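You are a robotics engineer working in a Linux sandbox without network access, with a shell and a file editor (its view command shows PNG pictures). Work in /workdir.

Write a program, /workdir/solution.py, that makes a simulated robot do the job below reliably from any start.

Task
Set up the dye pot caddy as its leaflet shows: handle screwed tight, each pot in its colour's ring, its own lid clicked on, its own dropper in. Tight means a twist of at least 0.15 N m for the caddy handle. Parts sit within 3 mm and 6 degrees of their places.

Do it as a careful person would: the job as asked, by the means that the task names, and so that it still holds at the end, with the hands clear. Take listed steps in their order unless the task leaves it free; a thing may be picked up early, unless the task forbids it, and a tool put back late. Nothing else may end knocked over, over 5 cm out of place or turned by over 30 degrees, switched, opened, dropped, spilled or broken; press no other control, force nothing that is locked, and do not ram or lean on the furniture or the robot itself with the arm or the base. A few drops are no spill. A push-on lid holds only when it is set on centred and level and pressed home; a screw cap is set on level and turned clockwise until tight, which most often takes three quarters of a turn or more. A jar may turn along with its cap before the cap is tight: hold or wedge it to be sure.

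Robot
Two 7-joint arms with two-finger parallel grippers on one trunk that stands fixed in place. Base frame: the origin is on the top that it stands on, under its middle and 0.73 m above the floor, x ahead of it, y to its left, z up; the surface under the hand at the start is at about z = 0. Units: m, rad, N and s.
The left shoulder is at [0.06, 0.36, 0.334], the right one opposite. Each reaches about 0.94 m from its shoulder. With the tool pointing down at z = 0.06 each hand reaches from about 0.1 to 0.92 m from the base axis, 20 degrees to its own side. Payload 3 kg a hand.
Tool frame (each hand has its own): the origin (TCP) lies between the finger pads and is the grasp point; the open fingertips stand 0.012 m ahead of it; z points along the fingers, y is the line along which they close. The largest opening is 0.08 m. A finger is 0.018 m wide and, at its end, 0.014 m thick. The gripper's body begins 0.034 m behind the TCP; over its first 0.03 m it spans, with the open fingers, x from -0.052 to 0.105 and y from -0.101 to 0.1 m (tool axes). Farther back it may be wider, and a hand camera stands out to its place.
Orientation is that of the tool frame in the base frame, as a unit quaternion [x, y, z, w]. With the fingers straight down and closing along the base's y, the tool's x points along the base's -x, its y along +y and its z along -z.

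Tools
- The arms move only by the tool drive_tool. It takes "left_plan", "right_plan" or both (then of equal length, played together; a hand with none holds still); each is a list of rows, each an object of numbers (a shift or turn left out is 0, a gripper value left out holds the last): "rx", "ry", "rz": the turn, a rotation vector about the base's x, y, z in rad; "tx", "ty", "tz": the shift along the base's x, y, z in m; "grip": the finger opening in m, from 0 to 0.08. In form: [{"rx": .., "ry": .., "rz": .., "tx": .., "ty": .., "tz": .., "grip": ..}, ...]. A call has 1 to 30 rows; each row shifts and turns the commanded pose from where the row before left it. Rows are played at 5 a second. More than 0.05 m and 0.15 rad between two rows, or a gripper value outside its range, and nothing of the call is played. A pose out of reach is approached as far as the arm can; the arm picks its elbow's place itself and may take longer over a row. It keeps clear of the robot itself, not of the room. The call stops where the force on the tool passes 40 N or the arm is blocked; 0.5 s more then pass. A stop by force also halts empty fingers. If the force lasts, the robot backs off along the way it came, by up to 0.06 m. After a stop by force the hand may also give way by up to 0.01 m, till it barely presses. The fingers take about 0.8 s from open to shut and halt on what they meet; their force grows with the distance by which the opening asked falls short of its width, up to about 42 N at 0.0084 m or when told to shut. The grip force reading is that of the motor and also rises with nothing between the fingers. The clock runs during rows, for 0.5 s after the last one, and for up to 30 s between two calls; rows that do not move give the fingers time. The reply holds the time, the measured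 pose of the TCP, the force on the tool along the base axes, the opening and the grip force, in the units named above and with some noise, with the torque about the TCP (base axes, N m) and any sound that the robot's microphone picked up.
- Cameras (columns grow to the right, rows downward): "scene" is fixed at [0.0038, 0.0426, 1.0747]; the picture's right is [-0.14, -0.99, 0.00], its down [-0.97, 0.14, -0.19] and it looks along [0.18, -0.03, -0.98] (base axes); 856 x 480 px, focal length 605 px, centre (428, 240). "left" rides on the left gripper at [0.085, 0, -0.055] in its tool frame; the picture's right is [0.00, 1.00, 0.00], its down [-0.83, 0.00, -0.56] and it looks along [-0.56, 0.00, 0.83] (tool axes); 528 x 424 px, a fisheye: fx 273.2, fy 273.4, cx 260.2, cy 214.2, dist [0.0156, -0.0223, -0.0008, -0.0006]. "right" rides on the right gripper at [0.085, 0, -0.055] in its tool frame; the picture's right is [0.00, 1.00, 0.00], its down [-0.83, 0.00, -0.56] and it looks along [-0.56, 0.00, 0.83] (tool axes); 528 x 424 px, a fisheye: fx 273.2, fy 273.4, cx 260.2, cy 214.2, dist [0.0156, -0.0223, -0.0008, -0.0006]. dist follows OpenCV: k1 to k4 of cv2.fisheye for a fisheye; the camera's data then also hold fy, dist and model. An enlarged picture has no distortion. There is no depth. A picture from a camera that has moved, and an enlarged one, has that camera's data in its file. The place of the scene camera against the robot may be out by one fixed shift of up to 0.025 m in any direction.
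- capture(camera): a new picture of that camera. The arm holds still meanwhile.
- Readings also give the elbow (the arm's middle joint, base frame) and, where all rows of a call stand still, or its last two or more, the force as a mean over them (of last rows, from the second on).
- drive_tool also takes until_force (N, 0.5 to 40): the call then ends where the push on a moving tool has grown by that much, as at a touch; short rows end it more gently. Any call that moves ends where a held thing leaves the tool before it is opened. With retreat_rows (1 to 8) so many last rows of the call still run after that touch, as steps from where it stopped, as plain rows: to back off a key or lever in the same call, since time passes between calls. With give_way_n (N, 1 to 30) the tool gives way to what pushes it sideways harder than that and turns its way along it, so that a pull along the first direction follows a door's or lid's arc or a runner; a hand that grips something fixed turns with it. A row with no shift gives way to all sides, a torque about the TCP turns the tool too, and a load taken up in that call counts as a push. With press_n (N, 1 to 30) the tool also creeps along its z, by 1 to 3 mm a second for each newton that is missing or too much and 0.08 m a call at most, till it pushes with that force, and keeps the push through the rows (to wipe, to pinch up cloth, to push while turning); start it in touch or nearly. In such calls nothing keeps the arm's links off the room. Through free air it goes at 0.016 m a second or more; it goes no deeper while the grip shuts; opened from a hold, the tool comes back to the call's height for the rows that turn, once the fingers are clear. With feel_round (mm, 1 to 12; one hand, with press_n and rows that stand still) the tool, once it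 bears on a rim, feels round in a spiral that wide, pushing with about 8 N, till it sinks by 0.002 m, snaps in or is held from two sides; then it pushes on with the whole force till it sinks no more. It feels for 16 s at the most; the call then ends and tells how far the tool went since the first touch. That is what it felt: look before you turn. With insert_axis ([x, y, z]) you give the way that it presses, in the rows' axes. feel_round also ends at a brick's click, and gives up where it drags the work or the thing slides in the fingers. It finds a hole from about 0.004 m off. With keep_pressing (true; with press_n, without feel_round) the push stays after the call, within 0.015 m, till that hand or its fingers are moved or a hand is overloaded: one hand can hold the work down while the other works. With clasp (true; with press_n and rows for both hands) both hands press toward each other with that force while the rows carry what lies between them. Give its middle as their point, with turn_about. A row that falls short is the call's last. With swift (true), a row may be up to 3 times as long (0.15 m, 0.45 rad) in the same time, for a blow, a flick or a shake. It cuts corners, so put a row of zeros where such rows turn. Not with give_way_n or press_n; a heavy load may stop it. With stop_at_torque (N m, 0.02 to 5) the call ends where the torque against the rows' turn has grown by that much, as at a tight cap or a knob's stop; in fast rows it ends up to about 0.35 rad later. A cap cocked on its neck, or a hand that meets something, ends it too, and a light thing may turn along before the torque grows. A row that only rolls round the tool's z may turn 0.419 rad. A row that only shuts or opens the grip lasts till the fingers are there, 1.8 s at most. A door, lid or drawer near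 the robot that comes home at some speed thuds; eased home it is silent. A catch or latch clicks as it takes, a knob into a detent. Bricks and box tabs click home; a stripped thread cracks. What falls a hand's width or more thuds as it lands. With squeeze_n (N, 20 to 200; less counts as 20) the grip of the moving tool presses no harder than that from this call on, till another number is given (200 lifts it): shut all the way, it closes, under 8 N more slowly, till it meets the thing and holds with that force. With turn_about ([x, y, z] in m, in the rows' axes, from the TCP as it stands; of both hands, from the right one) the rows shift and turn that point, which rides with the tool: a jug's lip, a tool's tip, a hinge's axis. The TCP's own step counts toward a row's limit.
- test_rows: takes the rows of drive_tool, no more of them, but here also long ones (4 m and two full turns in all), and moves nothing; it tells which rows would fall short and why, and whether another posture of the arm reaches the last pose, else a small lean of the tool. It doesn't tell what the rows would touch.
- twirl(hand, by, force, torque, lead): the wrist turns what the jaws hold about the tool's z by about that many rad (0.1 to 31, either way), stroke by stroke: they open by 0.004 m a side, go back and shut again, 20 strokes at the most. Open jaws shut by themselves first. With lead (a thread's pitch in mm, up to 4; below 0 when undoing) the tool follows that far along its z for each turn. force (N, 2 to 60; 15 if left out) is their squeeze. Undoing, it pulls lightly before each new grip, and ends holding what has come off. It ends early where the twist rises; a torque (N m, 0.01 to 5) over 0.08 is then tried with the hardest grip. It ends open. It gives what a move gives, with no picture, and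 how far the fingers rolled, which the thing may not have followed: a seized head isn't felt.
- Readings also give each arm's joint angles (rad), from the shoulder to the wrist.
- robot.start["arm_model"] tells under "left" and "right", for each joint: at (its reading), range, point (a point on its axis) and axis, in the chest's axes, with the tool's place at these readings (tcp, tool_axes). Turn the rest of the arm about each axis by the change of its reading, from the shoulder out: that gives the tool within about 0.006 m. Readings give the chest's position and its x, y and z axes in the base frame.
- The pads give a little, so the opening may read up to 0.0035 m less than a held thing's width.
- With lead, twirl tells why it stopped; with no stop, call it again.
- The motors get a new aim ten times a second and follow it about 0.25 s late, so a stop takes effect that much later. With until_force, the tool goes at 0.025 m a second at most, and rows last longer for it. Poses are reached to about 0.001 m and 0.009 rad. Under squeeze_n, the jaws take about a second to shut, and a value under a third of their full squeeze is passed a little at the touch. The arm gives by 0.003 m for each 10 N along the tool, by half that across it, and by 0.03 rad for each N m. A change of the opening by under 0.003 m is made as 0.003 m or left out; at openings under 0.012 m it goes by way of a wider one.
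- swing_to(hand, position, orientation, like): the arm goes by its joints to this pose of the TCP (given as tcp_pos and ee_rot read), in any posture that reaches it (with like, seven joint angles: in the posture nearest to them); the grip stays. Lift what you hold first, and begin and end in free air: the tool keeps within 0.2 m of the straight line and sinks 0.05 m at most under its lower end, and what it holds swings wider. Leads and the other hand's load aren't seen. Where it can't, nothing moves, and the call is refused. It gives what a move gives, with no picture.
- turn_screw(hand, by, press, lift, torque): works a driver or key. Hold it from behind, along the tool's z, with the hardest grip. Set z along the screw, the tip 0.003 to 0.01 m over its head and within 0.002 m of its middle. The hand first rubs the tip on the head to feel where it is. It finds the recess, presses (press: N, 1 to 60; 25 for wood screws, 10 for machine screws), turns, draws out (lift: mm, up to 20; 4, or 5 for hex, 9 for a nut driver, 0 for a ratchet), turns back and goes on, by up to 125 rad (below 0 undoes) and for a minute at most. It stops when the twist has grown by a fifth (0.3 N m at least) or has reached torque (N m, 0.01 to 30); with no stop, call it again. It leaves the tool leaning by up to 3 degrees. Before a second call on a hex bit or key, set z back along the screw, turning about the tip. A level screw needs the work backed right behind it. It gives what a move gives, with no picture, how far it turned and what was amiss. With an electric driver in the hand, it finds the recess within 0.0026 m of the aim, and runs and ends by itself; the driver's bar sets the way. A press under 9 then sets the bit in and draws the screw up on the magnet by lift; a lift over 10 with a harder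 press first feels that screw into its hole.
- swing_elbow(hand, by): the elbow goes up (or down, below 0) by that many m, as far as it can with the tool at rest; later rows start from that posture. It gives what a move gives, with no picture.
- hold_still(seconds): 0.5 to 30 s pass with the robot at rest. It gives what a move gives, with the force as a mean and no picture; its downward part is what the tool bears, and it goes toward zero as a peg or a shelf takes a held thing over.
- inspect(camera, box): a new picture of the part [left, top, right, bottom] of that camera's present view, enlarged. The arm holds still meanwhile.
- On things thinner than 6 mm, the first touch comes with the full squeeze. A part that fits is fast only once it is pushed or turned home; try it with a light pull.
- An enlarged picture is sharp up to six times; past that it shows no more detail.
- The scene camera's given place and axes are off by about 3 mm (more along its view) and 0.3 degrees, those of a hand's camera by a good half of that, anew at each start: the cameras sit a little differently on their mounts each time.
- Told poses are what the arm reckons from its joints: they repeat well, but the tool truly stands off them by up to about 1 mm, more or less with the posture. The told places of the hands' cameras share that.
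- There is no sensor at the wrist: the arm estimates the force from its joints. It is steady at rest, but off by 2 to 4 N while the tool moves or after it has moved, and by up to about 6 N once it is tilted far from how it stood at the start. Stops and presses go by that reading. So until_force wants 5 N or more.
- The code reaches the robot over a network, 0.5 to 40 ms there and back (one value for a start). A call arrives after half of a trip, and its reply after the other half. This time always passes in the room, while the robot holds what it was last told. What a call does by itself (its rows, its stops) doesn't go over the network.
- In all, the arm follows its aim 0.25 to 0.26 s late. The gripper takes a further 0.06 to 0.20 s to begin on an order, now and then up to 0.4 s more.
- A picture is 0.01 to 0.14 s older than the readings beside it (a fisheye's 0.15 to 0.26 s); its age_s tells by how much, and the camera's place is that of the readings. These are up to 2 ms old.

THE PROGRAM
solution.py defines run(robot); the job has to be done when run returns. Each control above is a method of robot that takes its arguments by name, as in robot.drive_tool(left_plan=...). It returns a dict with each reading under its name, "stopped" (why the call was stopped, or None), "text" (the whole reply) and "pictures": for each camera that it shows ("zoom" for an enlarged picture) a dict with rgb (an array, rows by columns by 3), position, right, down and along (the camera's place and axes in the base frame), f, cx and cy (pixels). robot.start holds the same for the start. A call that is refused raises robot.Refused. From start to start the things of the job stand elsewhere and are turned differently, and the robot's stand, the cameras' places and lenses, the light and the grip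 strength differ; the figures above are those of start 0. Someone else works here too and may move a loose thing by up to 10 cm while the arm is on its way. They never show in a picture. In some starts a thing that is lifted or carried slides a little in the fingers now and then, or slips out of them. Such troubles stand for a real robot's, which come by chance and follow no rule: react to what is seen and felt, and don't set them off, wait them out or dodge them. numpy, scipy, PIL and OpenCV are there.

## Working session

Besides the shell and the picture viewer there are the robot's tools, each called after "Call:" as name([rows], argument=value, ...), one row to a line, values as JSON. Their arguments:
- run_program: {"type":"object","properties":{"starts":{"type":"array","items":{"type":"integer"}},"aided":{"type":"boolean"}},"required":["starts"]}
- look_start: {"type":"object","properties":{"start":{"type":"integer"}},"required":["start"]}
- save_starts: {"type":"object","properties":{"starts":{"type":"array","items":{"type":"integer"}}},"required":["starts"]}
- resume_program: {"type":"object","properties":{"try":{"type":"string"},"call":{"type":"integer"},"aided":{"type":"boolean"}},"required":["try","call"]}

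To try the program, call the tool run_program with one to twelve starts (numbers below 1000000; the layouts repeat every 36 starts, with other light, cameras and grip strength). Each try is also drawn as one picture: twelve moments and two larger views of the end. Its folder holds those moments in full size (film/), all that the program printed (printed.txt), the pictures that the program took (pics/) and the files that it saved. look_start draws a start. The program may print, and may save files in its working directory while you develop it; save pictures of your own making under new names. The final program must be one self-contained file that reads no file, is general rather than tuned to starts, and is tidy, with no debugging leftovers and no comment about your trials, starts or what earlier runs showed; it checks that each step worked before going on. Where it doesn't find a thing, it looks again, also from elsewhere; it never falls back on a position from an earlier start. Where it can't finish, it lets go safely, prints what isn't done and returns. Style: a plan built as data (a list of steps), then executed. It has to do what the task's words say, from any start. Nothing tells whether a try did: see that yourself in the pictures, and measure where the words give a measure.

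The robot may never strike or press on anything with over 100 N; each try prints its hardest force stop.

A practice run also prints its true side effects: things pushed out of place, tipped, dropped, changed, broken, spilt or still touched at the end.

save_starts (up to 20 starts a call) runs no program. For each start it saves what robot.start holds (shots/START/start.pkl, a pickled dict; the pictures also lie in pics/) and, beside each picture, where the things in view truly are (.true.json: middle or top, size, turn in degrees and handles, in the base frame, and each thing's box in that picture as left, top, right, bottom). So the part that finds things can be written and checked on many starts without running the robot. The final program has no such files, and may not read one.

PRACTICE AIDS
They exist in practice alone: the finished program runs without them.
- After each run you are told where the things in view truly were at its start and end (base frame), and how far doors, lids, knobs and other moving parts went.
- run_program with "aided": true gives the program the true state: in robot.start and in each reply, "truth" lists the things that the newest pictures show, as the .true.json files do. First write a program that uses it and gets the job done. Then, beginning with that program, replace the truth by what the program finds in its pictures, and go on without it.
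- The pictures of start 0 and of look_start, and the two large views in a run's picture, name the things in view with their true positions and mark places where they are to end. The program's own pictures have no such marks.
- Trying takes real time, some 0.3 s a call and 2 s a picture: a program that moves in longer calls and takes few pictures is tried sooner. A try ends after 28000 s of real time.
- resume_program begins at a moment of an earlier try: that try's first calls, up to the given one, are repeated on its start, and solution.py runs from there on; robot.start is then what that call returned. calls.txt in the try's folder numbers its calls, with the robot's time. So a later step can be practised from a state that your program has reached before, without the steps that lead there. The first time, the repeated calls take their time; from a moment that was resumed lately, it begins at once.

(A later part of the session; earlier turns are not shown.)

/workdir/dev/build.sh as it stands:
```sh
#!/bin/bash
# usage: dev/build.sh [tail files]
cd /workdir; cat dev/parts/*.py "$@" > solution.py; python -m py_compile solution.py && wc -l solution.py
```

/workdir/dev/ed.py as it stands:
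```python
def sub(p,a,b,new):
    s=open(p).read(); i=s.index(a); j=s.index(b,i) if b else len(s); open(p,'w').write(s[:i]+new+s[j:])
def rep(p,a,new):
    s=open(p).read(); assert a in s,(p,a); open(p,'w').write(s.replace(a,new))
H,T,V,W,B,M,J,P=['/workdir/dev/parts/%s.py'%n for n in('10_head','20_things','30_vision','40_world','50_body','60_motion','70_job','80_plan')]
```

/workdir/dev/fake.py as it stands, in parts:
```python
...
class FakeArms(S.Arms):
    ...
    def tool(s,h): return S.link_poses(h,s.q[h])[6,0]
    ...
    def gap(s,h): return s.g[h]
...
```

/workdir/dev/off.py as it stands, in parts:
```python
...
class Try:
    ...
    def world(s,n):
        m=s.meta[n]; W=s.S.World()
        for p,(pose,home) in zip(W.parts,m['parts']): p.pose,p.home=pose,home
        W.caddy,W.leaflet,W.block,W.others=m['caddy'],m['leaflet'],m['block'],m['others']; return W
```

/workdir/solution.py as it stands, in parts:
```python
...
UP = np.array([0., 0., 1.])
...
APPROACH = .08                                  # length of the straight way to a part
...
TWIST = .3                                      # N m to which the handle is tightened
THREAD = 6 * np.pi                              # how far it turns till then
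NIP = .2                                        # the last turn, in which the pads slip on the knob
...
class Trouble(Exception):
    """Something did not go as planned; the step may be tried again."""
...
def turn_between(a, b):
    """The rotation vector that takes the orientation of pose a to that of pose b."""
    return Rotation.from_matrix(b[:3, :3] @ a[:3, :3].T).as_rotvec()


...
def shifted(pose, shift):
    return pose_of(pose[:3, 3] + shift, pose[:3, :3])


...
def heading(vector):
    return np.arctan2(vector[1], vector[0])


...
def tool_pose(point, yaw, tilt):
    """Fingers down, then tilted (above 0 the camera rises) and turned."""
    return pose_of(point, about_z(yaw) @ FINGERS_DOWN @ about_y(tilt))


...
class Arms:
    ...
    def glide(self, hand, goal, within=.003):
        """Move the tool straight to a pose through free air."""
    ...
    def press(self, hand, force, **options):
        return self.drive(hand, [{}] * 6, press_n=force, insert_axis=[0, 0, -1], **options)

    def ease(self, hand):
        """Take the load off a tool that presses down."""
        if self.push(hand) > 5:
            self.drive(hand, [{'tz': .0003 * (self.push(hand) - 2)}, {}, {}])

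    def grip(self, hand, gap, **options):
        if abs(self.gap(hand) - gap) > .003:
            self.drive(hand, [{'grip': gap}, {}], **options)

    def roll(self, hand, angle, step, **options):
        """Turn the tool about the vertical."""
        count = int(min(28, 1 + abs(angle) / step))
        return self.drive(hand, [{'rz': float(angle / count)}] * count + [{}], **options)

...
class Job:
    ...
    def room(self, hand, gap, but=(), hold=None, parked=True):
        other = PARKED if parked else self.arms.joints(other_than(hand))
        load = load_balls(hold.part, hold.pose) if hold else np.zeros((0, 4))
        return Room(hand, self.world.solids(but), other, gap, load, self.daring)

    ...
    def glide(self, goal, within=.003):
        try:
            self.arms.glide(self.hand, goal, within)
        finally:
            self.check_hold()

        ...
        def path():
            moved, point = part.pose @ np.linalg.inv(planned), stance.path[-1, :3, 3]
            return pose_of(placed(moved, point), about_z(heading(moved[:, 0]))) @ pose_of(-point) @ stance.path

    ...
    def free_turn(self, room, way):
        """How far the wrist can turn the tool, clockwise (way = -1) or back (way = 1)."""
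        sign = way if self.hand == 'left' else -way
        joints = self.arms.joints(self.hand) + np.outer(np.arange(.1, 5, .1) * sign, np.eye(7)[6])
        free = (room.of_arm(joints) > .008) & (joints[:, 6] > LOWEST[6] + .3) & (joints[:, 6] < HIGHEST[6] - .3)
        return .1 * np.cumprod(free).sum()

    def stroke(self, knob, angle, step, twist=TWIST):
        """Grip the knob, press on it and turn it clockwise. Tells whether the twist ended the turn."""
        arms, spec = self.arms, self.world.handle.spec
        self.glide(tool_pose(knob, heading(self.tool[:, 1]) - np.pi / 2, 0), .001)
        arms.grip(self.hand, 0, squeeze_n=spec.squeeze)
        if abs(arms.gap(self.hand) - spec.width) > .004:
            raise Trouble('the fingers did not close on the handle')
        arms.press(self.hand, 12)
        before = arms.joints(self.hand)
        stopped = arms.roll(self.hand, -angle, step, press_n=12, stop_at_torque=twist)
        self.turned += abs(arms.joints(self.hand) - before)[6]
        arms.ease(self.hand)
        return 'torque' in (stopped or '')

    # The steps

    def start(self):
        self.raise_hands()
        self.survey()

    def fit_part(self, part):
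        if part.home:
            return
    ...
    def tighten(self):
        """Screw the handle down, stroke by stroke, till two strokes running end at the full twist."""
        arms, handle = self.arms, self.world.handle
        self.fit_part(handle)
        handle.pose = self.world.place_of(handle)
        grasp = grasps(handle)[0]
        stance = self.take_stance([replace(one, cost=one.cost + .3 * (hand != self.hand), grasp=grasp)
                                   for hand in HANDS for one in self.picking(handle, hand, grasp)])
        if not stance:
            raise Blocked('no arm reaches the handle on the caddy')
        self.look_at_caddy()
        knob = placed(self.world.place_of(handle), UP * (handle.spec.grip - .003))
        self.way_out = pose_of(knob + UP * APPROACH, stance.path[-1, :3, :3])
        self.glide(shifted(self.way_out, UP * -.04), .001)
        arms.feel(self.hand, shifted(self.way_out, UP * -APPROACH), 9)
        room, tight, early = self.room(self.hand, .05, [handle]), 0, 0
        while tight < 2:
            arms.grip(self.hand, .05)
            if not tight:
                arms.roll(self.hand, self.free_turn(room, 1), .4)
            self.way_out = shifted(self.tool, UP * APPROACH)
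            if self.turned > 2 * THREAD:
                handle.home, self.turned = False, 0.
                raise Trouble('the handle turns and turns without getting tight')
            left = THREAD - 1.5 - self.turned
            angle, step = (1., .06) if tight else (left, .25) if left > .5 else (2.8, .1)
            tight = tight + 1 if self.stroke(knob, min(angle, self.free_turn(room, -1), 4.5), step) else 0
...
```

```bash
cd /workdir; ls runs | tail -30; for r in runs/037_start346 runs/037_start336 runs/037_start340; do echo == $r; sed -n '/tighten =====/,/tighten turned/p' $r/log.txt | grep -E 'stop_at_torque|tighten' | cut -c1-330; done
```

```text
031_start4
031_start9
032_start324
032_start325
032_start326
032_start327
032_start328
032_start329
032_start330
032_start331
032_start332
032_start333
032_start334
032_start335
033_start324
034_start324
035_start324
036_start1
037_start336
037_start337
037_start338
037_start339
037_start340
037_start341
037_start342
037_start343
037_start344
037_start345
037_start346
037_start347
== runs/037_start346
  82  119.7 tighten ==========
  91  136.2     drive l [ 0.   0.   0.   0.   0.  -4.5] {'press_n': 12, 'stop_at_torque': 0.3} -> p [ 0.3618 -0.0553  0.143 ] F [-7.  6. 15.] gap 0.0347   tq [-0.14, 0.0, 0.16]
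  98  152.6     drive l [ 0.   0.   0.   0.   0.  -4.5] {'press_n': 12, 'stop_at_torque': 0.3} -> p [ 0.362  -0.0552  0.1424] F [-8.  5. 11.] gap 0.0347   tq [-0.32, -0.07, -0.05]
 105  166.4     drive l [ 0.   0.   0.   0.   0.  -4.5] {'press_n': 12, 'stop_at_torque': 0.3} -> p [ 0.363  -0.0562  0.144 ] F [-2. -1.  0.] gap 0.035 STOP: stopped in row 7 (left hand): the torque grew by the amount asked; the commanded pose is now the measured one  tq [-0.07, -0.14, 0.18]
 110  178.6     drive l [ 0.  0.  0.  0.  0. -1.] {'press_n': 12, 'stop_at_torque': 0.3} -> p [ 0.3628 -0.0561  0.1441] F [-1.  1.  0.] gap 0.035 STOP: stopped in row 18 (left hand): the torque grew by the amount asked; the commanded pose is now the measured one  tq [-0.27, 0.04, 0.31]
 116  187.6     drive l [ 0.   0.   0.   0.   0.  -0.2] {'press_n': 12, 'stop_at_torque': 0.8999999999999999} -> p [ 0.3631 -0.0553  0.1446] F [-4.  3. 10.] gap 0.0347   tq [-0.18, 0.08, 0.11]
 120  192.0 tighten turned 10.8 
== runs/037_start336
 124  194.1 tighten ==========
 134  211.2     drive r [ 0.   0.   0.   0.   0.  -4.5] {'press_n': 12, 'stop_at_torque': 0.3} -> p [ 0.3875 -0.0142  0.1449] F [ 1. -2. 12.] gap 0.035   tq [-0.31, -0.07, -0.03]
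 141  228.8     drive r [ 0.   0.   0.   0.   0.  -4.5] {'press_n': 12, 'stop_at_torque': 0.3} -> p [ 0.3876 -0.0142  0.1447] F [-1. -4. 14.] gap 0.0346   tq [-0.13, -0.06, -0.05]
 150  248.3     drive r [ 0.   0.   0.   0.   0.  -4.5] {'press_n': 12, 'stop_at_torque': 0.3} -> p [ 0.3871 -0.0142  0.1441] F [-0. -2. 13.] gap 0.0346   tq [-0.33, -0.01, 0.12]
 157  264.8     drive r [ 0.      0.      0.      0.      0.     -4.0466] {'press_n': 12, 'stop_at_torque': 0.3} -> p [ 0.387  -0.0136  0.1452] F [-1. -3. 11.] gap 0.0346   tq [-0.19, -0.19, 0.04]
 164  278.3     drive r [ 0.   0.   0.   0.   0.  -2.8] {'press_n': 12, 'stop_at_torque': 0.3} -> p [ 0.3849 -0.0137  0.1446] F [-3. -0.  1.] gap 0.0346 STOP: stopped in row 12 (right hand): the torque grew by the amount asked; the commanded pose is now the measured one  tq [0.2, -0.29, -0.07]
 169  286.3     drive r [ 0.  0.  0.  0.  0. -1.] {'press_n': 12, 'stop_at_torque': 0.3} -> p [ 0.3861 -0.0144  0.1456] F [-1. -1.  1.] gap 0.0346 STOP: stopped in row 7 (right hand): the torque grew by the amount asked; the commanded pose is now the measured one  tq [-0.02, -0.14, 0.0]
 174  294.6     drive r [ 0.   0.   0.   0.   0.  -0.2] {'press_n': 12, 'stop_at_torque': 0.8999999999999999} -> p [ 0.3874 -0.0146  0.1445] F [-2. -5. 10.] gap 0.0346   tq [-0.15, -0.14, 0.48]
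 178  299.3 tighten turned 18.8 
== runs/037_start340
 139  220.4 tighten ==========
 149  237.7     drive r [ 0.   0.   0.   0.   0.  -4.5] {'press_n': 12, 'stop_at_torque': 0.3} -> p [ 0.3686 -0.0979  0.1437] F [-2. -3. 11.] gap 0.0343   tq [-0.12, 0.08, 0.07]
 156  252.8     drive r [ 0.   0.   0.   0.   0.  -4.5] {'press_n': 12, 'stop_at_torque': 0.3} -> p [ 0.3689 -0.0981  0.1448] F [-4. -2. 12.] gap 0.0347   tq [-0.39, 0.1, -0.06]
 163  269.2     drive r [ 0.   0.   0.   0.   0.  -4.5] {'press_n': 12, 'stop_at_torque': 0.3} -> p [ 0.3683 -0.0978  0.1442] F [-4. -3. 14.] gap 0.0347   tq [0.01, -0.02, 0.01]
 170  285.4     drive r [ 0.      0.      0.      0.      0.     -3.9006] {'press_n': 12, 'stop_at_torque': 0.3} -> p [ 0.3688 -0.098   0.1444] F [-3. -4. 13.] gap 0.0343   tq [-0.2, 0.13, 0.25]
 177  299.8     drive r [ 0.   0.   0.   0.   0.  -2.8] {'press_n': 12, 'stop_at_torque': 0.3} -> p [ 0.368  -0.0978  0.1448] F [ 0. -0.  1.] gap 0.0347 STOP: stopped in row 14 (right hand): the torque grew by the amount asked; the commanded pose is now the measured one  tq [0.04, 0.05, -0.01]
 181  305.5     drive r [ 0.  0.  0.  0.  0. -1.] {'press_n': 12, 'stop_at_torque': 0.3} -> p [ 0.368  -0.0979  0.1446] F [ 1. -2. -0.] gap 0.0343 STOP: stopped in row 3 (right hand): the torque grew by the amount asked; the commanded pose is now the measured one  tq [-0.09, 0.06, -0.12]
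 186  314.4     drive r [ 0.   0.   0.   0.   0.  -0.2] {'press_n': 12, 'stop_at_torque': 0.8999999999999999} -> p [ 0.3686 -0.0978  0.1437] F [-1. -3. 12.] gap 0.0347   tq [-0.35, -0.01, 0.68]
 190  319.1 tighten turned 19.0 
```

```bash
cd /workdir; for r in runs/03[0-7]_* runs/02[5-9]_*; do [ -f $r/log.txt ] || continue; s=$(sed -n '/tighten =====/,/tighten turned/p' $r/log.txt | grep -E 'stop_at_torque|tighten turned' | sed -E 's/.*drive . \[.* (-[0-9.]+) *\] .*stopped in row ([0-9]+).*/\1@\2/; s/.*drive . \[.* (-[0-9.]+) *\] .*/\1/; s/.*turned/T/' | sed -E 's/(\.[0-9])[0-9]+/\1/' | tr '\n' ' '); [ -n "$s" ] && echo "${r#runs/} $s"; done
```

```text
030_start312 -4.5 -4.5 -4.5 -3.8 -0.@17 -0.@2 T 18.9  
030_start315 -4.5 -4.5 -4.5 -4.5 -0.7 -2.8@3 -1.@3 T 17.4  
030_start316 -4.5 -4.5 -4.5 -4.5 -0.5 -2.8@3 -1.@3 T 17.6  
030_start318 -4.5 -4.5 -4.5 -4.5@12 -1. -1.0 -0.@9 -0.@3 T 18.1  
030_start319 -4.5 -4.5@17 -1. -4.5 -3.5 -2.8@16 -0.@2 T 18.8  
030_start320 -4.5@10 -1. -4.5 -4.5 -4.5 -0.8 -2.8@17 -1.@3 T 19.0  
030_start321 -4.5@8 -1. -4.5 -4.5 -4.5 -2.0 -2.8@6 -1.@3 T 17.7  
031_start0 -4.5 -4.5@12 -1. -4.5 -4.5 -1.1 -2.8@8 -1.@2 T 18.0  
031_start1 -4.5 -4.5 -4.5 -4.0 -2.8@13 -1.@4 T 18.6  
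031_start4 -4.5 -4.5 -4.5 -3.9 -2.8@14 -1.@3 T 18.6  
031_start9 -4.5 -4.5 -4.5 -4.5 -0.6 -0.@4 -1.@2 T 17.6  
032_start324 -4.5 -4.5 -4.5 -4.5 -2.8@8 -1.@3 T 17.8  
032_start325 -4.5 -4.5@15 -1. -4.5 -4.4 -2.8@14 -1.@2 T 18.6  
032_start326 -4.5 -4.5 -4.5 -4.2 -2.8@11 -1.@3 T 18.2  
032_start327 -4.5 -4.5 -4.5 -4.2 -2.8@10 -1.@5 T 18.3  
032_start328 -4.5 -4.5 -4.5 -3.9 -2.8@13 -1.@3 T 18.6  
032_start329 -4.5 -4.5 -4.5 -4.1 -1.@14 -1.@3 T 18.5  
032_start330 -4.5 -4.5 -4.5 -4.5 -0.8@5 -0.@2 T 17.3  
032_start331 -4.5 -4.5 -4.5 -4.5 -2.8@8 -1.@3 T 17.7  
032_start332 -4.5 -4.5@10 -1. -4.5 -4.5 -1.7 -2.@9 -1.@2 T 17.9  
032_start333 -4.5 -4.5 -4.5 -4.5 -0.5 -1.@3 -1.@3 T 17.5  
032_start334 -4.5 -4.5 -4.5 -4.5 -2.8@9 -0.@3 T 17.7  
032_start335 -4.5 -4.5 -4.5 -3.9 -2.8@15 -0.@3 T 18.8  
037_start336 -4.5 -4.5 -4.5 -4.0 -2.8@12 -1.@7 -0.2 T 18.8  
037_start337 -4.5 -4.5 -4.5 -4.4 -1.@10 -1.@2 -0.2 T 18.2  
037_start338 -4.5 -4.5 -4.5 -4.1 -1.@13 -1.@2 -0.2 T 18.6  
037_start339 -4.5 -4.5 -4.5@6 -1. -4.5 -2.2 -0.@8 -0.@4 -0.2 T 18.2  
037_start340 -4.5 -4.5 -4.5 -3.9 -2.8@14 -0.@3 -0.2 T 19.0  
037_start341 -4.5 -4.5 -4.5 -3.8 -2.8@16 -1.@3 -0.2 T 19.1  
037_start342 -4.5 -4.5 -4.5 -3.8 -2.8@16 -1.@4 -0.2 T 19.1  
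037_start343 -4.5 -4.5@3 -1. -4.5 -4.5 -3.2 -2.8@12 -1.@3 -0.2 T 18.4  
037_start344 -4.5 -4.5 -4.5 -3.9 -2.8@14 -1.@3 -0.2 T 18.9  
037_start345 -4.5 -4.5 -4.5 -4.5@3 -1. -3.3 -2.8@6 -1.@4 -0.2 T 17.8  
037_start346 -4.5 -4.5 -4.5@7 -1.@18 -0.2 T 10.8  
037_start347 -4.5 -4.5 -4.5 -4.3 -2.8@11 -1.@3 -0.2 T 18.3  
025_start151 -4.5 -4.5 -4.5 -4.5@9 -1. -1.9 -0.@7 -1.@2 T 17.8  
025_start154 -4.5 -4.5 -1.@6 -1. -4.5 -2.5 -2.8@5 -1.@3 T 17.6  
025_start155 -4.5 -4.5 -4.5 -3.9 -1.@16 -1.@3 T 18.8  
025_start156 -4.5 -4.5 -4.5 -4.0@18 -0.9 -2.8@5 -1.@2 T 18.6  
025_start163 -4.5 -4.5 -4.5 -4.3 -0.@8 -0.@7 T 18.1  
025_start173 -4.5 -4.5 -4.5@3 -4.5 -4.5 -4.5@6 -1.@3 T 9.8  
025_start178 -4.5 -4.5 -4.5@19 -0.7 -4.5 -1.@7 -0.@2 T 17.5  
025_start179 -4.5 -4.5 -4.5 -4.0 -2.8@13 -1.@3 T 18.5  
026_start180 -4.5 -4.5 -4.5 -4.5 -2.8@8 -1.@6 T 18.0  
026_start182 -4.5 -4.5 -4.5 -3.9 -2.8@15 -1.@2 T 18.7  
026_start183 -4.5 -4.5 -4.5 -4.2 -2.8@13 -3.@2 T 18.4  
026_start184 -4.5 -4.5 -4.5 -3.9 -2.8@14 -1.@4 T 18.7  
026_start186 -4.5 -4.5 -4.5 -4.5 -0.8 -1.@6 -1.@3 T 17.7  
026_start189 -4.5 -4.5 -4.5 -4.5 -0.6 -1.@5 -1.@3 T 17.7  
026_start190 -4.5 -4.5 -4.5 -4.5 -2.8@13 -1.@2 T 18.0  
026_start194 -4.5 -4.5 -4.5 -4.1 -2.8@26 -1.@7 T 19.9  
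028_start226 -4.5 -4.5 -4.5 -4.5 -2.8@6 -1.@8 T 17.8  
028_start231 -4.5 -4.5 -4.5 -4.2 -0.@11 -1.@3 T 18.2  
028_start232 -4.5 -4.5 -4.5 -3.8 -0.@16 -1.@2 T 18.8  
028_start233 -4.5 -4.5 -4.5 -3.8 -0.@6 -1.@13 T 18.5  
028_start234 -4.5 -4.5 -4.5@14 -1. -4.2 -2.8@16 -1.@3 T 18.9  
028_start236 -4.5@15 -1. -4.5 -4.5 -4.0 -2.8@16 -1.@3 T 18.8  
028_start237 -4.5 -4.5 -4.5@6 -1. -4.5 -2.7 -2.8@4 -1.@3 T 17.4  
028_start238 -4.5 -4.5 -4.5 -4.5 -1.@9 -1.@3 T 17.9  
028_start239 -4.5 -4.5 -4.5 -4.3 -2.8@12 -1.@2 T 18.2  
028_start241 -4.5 -4.5 -4.5 -3.8 -1.@4 -1. -3.@3 -5.@3 T 19.0  
028_start242 -4.5 -4.5 -4.5 -3.9 -0.@15 -1.@2 T 18.7  
```

```bash
cd /workdir; python - <<'E'
import sys; sys.path.insert(0,'dev')
from ed import *
sub(J,"    def stroke(self, knob","    # The steps",'''    def stroke(self, knob, angle, step, twist=TWIST):
        """Grip the knob, press on it and turn it clockwise. Tells whether the twist ended the turn."""
        arms, spec = self.arms, self.world.handle.spec
        self.glide(tool_pose(knob, heading(self.tool[:, 1]) - np.pi / 2, 0), .001)
        arms.grip(self.hand, 0, squeeze_n=spec.squeeze)
        if abs(arms.gap(self.hand) - spec.width) > .004:
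            raise Trouble('the fingers did not close on the handle')
        arms.press(self.hand, 12)
        before = self.tool
        stopped = arms.roll(self.hand, -angle, step, press_n=12, stop_at_torque=twist)
        self.turned += (turn_between(self.tool, before)[2] + .5) % (2 * np.pi) - .5
        arms.ease(self.hand)
        return 'torque' in (stopped or '')

''')
rep(J,'''        """Screw the handle down, stroke by stroke, till two strokes running end at the full twist."""''','''        """Screw the handle down, stroke by stroke, till the full twist comes at once, again and again."""''')
sub(J,"        room, tight, early =","        arms.grip(self.hand, .05)\n        arms.roll(self.hand, NIP",'''        room, stops, cocked = self.room(self.hand, .05, [handle]), 0, 0
        while stops < (2 if self.turned > THREAD else 6):       # the twist is only estimated: early stops count less
            arms.grip(self.hand, .05)
            if not stops or self.free_turn(room, -1) < 1:
                arms.roll(self.hand, self.free_turn(room, 1), .4)
            self.way_out = shifted(self.tool, UP * APPROACH)
            if self.turned > 2 * THREAD:
                handle.home, self.turned = False, 0.
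                raise Trouble('the handle turns and turns without getting tight')
            before, left = self.turned, THREAD - 1.2 - self.turned
            angle, step = (1., .06) if stops else (left, .25) if left > .5 else (2.8, .1)
            stopped = self.stroke(knob, min(angle, self.free_turn(room, -1), 4.5), step)
            stops = stopped * (1 + stops * (self.turned < before + .5))
            if stops == 4 and self.turned < THREAD / 2 and cocked < 2:      # cocked on its thread: undo it
                arms.roll(self.hand, min(self.turned + .5, self.free_turn(room, 1)), .2)
                stops, cocked, self.turned = 0, cocked + 1, 0.
''')
E
dev/build.sh dev/tail.py; sed -n '/def tighten/,/def withdraw/p' solution.py; cat dev/fake.py | head -80
```

```text
2045 solution.py
    def tighten(self):
        """Screw the handle down, stroke by stroke, till the full twist comes at once, again and again."""
        arms, handle = self.arms, self.world.handle
        self.fit_part(handle)
        handle.pose = self.world.place_of(handle)
        grasp = grasps(handle)[0]
        stance = self.take_stance([replace(one, cost=one.cost + .3 * (hand != self.hand), grasp=grasp)
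                                   for hand in HANDS for one in self.picking(handle, hand, grasp)])
        if not stance:
            raise Blocked('no arm reaches the handle on the caddy')
        self.look_at_caddy()
        knob = placed(self.world.place_of(handle), UP * (handle.spec.grip - .003))
        self.way_out = pose_of(knob + UP * APPROACH, stance.path[-1, :3, :3])
        self.glide(shifted(self.way_out, UP * -.04), .001)
        arms.feel(self.hand, shifted(self.way_out, UP * -APPROACH), 9)
        room, stops, cocked = self.room(self.hand, .05, [handle]), 0, 0
        while stops < (2 if self.turned > THREAD else 6):       # the twist is only estimated: early stops count less
            arms.grip(self.hand, .05)
            if not stops or self.free_turn(room, -1) < 1:
                arms.roll(self.hand, self.free_turn(room, 1), .4)
            self.way_out = shifted(self.tool, UP * APPROACH)
            if self.turned > 2 * THREAD:
                handle.home, self.turned = False, 0.
                raise Trouble('the handle turns and turns without getting tight')
            before, left = self.turned, THREAD - 1.2 - self.turned
            angle, step = (1., .06) if stops else (left, .25) if left > .5 else (2.8, .1)
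            stopped = self.stroke(knob, min(angle, self.free_turn(room, -1), 4.5), step)
            stops = stopped * (1 + stops * (self.turned < before + .5))
            if stops == 4 and self.turned < THREAD / 2 and cocked < 2:      # cocked on its thread: undo it
                arms.roll(self.hand, min(self.turned + .5, self.free_turn(room, 1)), .2)
                stops, cocked, self.turned = 0, cocked + 1, 0.
        arms.grip(self.hand, .05)
        arms.roll(self.hand, NIP, .1)
        self.stroke(knob, NIP, .03, 3 * TWIST)      # takes up what the wrist undoes as it springs back from a stop
        arms.grip(self.hand, .05)
        self.way_out = shifted(self.tool, UP * APPROACH)
        self.back_out()
        self.look_at_caddy()

    def withdraw(self):
# kinematic dry run of the planner on true layouts
import sys,time,pickle; sys.path.insert(0,'/workdir/dev')
from off import *
from scipy.spatial.transform import Rotation
S=load()
EXTRA={3:[('lid',.185,-.352)],9:[('lid',.078,-.195)],11:[('lid',.208,-.444)],15:[('pot',.08,.099),('lid',.151,-.082)],19:[('pot',.072,.132)]}
OTHERS=pickle.load(open('/workdir/dev/others.pkl','rb'))
def true_world(s,W):
    T=things(s); rng=np.random.default_rng(s)
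    g=lambda n:[t for t in T if t['name']==n]
    c=g('pot caddy')[0]; W.caddy=S.pose_of([*c['centre'][:2],0],S.about_z(np.radians(c['yaw'])))
    l=g('dye pot caddy leaflet')[0]; W.leaflet=S.pose_of([l['centre'][0]-.0965,l['centre'][1],0])
    h=g('caddy handle')[0]; a=np.radians(h['yaw'])
    W.handle.pose=S.pose_of([*(np.array(h['centre'][:2])-.067*np.array([np.cos(a),np.sin(a)])),0],S.about_z(a))@list(W.handle.rests())[1][0]
    for kind,n in (('pot','dye pot'),('lid','pot lid'),('dropper','dropper')):
        pts=[t['centre'][:2] for t in g(n)]+[e[1:] for e in EXTRA.get(s,[]) if e[0]==kind]
        for col,p in zip(rng.permutation(S.COLOURS),pts):
            part=W.part(kind,str(col)); part.pose=S.pose_of([*p,part.spec.stands])
    b=g('dropper block')[0]; W.block=S.solid(b['centre'],.04,np.array(b['size'][:2])/2,yaw=np.radians(b['yaw']))
    W.others=OTHERS.get(s) or [S.tent(S.pose_of(W.leaflet[:3,3]+[0,sd*.95,0]),.4) for sd in (1,-1)]
class FakeArms(S.Arms):
    def __init__(s,start):
        s.q={h:np.array(start[h+'_joint angles']) for h in S.HANDS}; s.g={h:.08 for h in S.HANDS}; s.heard=[]; s.log=[]; s.way=0; s.job=None
    def tool(s,h): return S.link_poses(h,s.q[h])[6,0]
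    def joints(s,h): return s.q[h]
    def gap(s,h): return s.g[h]
    def push(s,h): return 0
    def call(s,n,**k): return {'stopped':None}
    def drive(s,h,rows,**o):
        T=s.tool(h)
        for r in rows:
            T=S.pose_of(T[:3,3]+[r.get(k,0) for k in('tx','ty','tz')],S.turn_by([r.get(k,0) for k in('rx','ry','rz')])@T[:3,:3])
            q,ok=S.follow(h,s.q[h][None],T[None]); s.q[h]=q[0]
            if not ok[0]: s.log.append('short')
            if 'grip' in r: s.g[h]=r['grip'] or (s.job.last.width if s.job.last else 0)
        if 'stop_at_torque' in o: return 'torque'
    def swing(s,h,q): s.way+=np.abs(q-s.q[h]).max(); s.q[h]=q; s.log.append('s')
    def picture(s,h,of=None): return None
class FakeJob(S.Job):
    def survey(s):
        s.look_round(S.VIEWS); s.fresh=True
        for p in s.world.parts:
            if p.kind=='lid' and p.astray and p.pose is not None and p.pose[2,3]>.05: p.pose=S.pose_of(p.pose[:3,3]*[1,1,0])
    def check_surroundings(s): pass
    def look_at(s,p,either_way=False): return 0
    def look_in_hand(s): pass
    def look_at_caddy(s,*a): pass
    def check_home(s,p): return True
    def look_at_place(s,p): return s.world.place_of(p)
    def seat(s,p,place,feel_round): s.lower(place,p.spec.entry-p.spec.seat); return True
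    def height_over(s,place):
        h=super().height_over(place); return h
    def take_stance(s,o):
        r=super().take_stance(o)
        if r: s.last=r.grasp or s.last; s.worst=max(s.worst,r.cost)
        else: s.notes.append('NONE')
        return r
    def take(s,part,o):
        super().take(part,o); T=s.tool; s.notes.append(('' if part is s.cur else part.kind+':')+'%s%+.0f'%(s.hand[0],np.degrees(np.arctan2(T[2,0],-T[2,2])))+('R%.0f'%np.degrees(np.arcsin(T[2,1])) if abs(T[2,1])>.05 else ''))
def saved_world(f):
    d=pickle.load(open(f,'rb')); W=S.World()
    for p,(pose,home) in zip(W.parts,d['parts']): p.pose,p.home=pose,home
    W.caddy,W.leaflet,W.block,W.others=d['caddy'],d['leaflet'],d['block'],d['others']; return W
def dry(s,W=None):
    start=pickle.load(open(f'/workdir/shots/{s%36}/start.pkl','rb'))
    class R: pass
    R.start=start; job=FakeJob(R); job.arms=FakeArms(start); job.arms.job=job; job.notes=[]; job.worst=0
    t0=time.time(); out=[]
    job.start()
    if W is None: true_world(s,job.world)
    else: job.world=W
    for part in job.world.parts:
        job.cur=part; job.notes=[]
        if part.pose is None: out.append('?'); part.home=True; continue
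        p0=part.pose[:2,3].round(2)
        try: job.fit_part(part); out.append(','.join(job.notes))
        except S.Trouble as e:
            out.append(f'[{part} {p0}: {job.notes} {e}]'); part.home=True; job.hold=None; job.way_out=None
            job.arms.q={h:S.PARKED.copy() for h in S.HANDS}
    job.finish()
```

```bash
cd /workdir; ls runs/037_start343 runs/037_start343/film | head -60; grep -nE 'TROUBLE|thud|hunt|trace|take |recover' runs/037_start343/log.txt | cut -c1-220 | tail -50
```

```text
runs/037_start343:
calls.txt
film
film.png
log.txt
pics
pics.pkl
printed.txt
solution.py
world031.pkl
world082.pkl
world127.pkl
world189.pkl
world217.pkl
world249.pkl
world271.pkl
world309.pkl
world390.pkl
world457.pkl
world524.pkl
world591.pkl
world658.pkl
world725.pkl
world792.pkl
world859.pkl

runs/037_start343/film:
00_0s.png
01_34s.png
02_98s.png
03_162s.png
04_228s.png
05_352s.png
06_501s.png
07_765s.png
08_894s.png
09_1074s.png
10_1321s.png
11_1468s.png
253: 221  364.1 recover !!!!!!
276: 249  396.2 take yellow pot 824 options
291: 259  420.2 take True 
310: 271  431.8 take green pot 2781 options
326: 283  451.4 take True 
362: 309  482.7 take blue pot 249 options
383: 326  524.3 take True 
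396: 336  537.1 take blue pot 1539 options
415: 351  564.8 take True 
417: 354  570.8     swing l dq 0.80  -> p [ 0.3713 -0.181   0.2712] F [-1.  0.  2.] gap 0.0346 STOP: stopped (left hand): the held thing left the tool; the commanded pose is now the measured one HEARD thud 
418: 354  570.8 travel TROUBLE the blue pot slipped out of the fingers
419: 354  570.8 recover !!!!!!
448: 390  620.0 trace blue pot [ 0.503 -0.102  0.024] 3 w 2.00 lean 86 [ 0.503 -0.101  0.024]  
449: 390  620.0 hunt blue pot astray 
452: 390  620.0 fit_part TROUBLE the blue pot cannot be taken so that it fits its place
453: 390  620.0 recover !!!!!!
497: 449  725.2 travel TROUBLE the arm does not take the posture asked for
506: 457  739.1 trace blue pot [ 0.503 -0.101  0.024] 4 w 1.89 lean 86 [ 0.503 -0.101  0.025]  
507: 457  739.1 hunt blue pot astray cpu 4.3
510: 457  739.1 fit_part TROUBLE the blue pot cannot be taken so that it fits its place
511: 457  739.1 recover !!!!!!
555: 516  849.0 travel TROUBLE the arm does not take the posture asked for
564: 524  863.6 trace blue pot [ 0.503 -0.101  0.024] 4 w 1.90 lean 86 [ 0.503 -0.101  0.024]  
565: 524  863.6 hunt blue pot astray cpu 4.0
568: 524  863.6 fit_part TROUBLE the blue pot cannot be taken so that it fits its place
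569: 524  863.6 recover !!!!!!
613: 583  965.1 travel TROUBLE the arm does not take the posture asked for
622: 591  979.1 trace blue pot [ 0.503 -0.101  0.024] 4 w 1.87 lean 86 [ 0.502 -0.101  0.025]  
623: 591  979.1 hunt blue pot astray 
626: 591  979.1 fit_part TROUBLE the blue pot cannot be taken so that it fits its place
627: 591  979.1 recover !!!!!!
671: 650 1081.1 travel TROUBLE the arm does not take the posture asked for
680: 658 1094.9 trace blue pot [ 0.503 -0.101  0.024] 4 w 1.83 lean 86 [ 0.503 -0.101  0.024]  
681: 658 1094.9 hunt blue pot astray cpu 4.0
684: 658 1094.9 fit_part TROUBLE the blue pot cannot be taken so that it fits its place
685: 658 1094.9 recover !!!!!!
729: 717 1198.4 travel TROUBLE the arm does not take the posture asked for
738: 725 1212.2 trace blue pot [ 0.503 -0.101  0.024] 4 w 1.88 lean 86 [ 0.503 -0.101  0.024]  
739: 725 1212.2 hunt blue pot astray 
742: 725 1212.2 fit_part TROUBLE the blue pot cannot be taken so that it fits its place
743: 725 1212.2 recover !!!!!!
787: 784 1317.5 travel TROUBLE the arm does not take the posture asked for
796: 792 1331.3 trace blue pot [ 0.503 -0.101  0.024] 4 w 1.90 lean 86 [ 0.503 -0.101  0.025]  
797: 792 1331.3 hunt blue pot astray 
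800: 792 1331.3 fit_part TROUBLE the blue pot cannot be taken so that it fits its place
801: 792 1331.3 recover !!!!!!
845: 851 1436.4 travel TROUBLE the arm does not take the posture asked for
854: 859 1450.2 trace blue pot [ 0.503 -0.101  0.024] 4 w 1.89 lean 86 [ 0.503 -0.101  0.025]  
855: 859 1450.2 hunt blue pot astray 
858: 859 1450.2 fit_part TROUBLE the blue pot cannot be taken so that it fits its place
```

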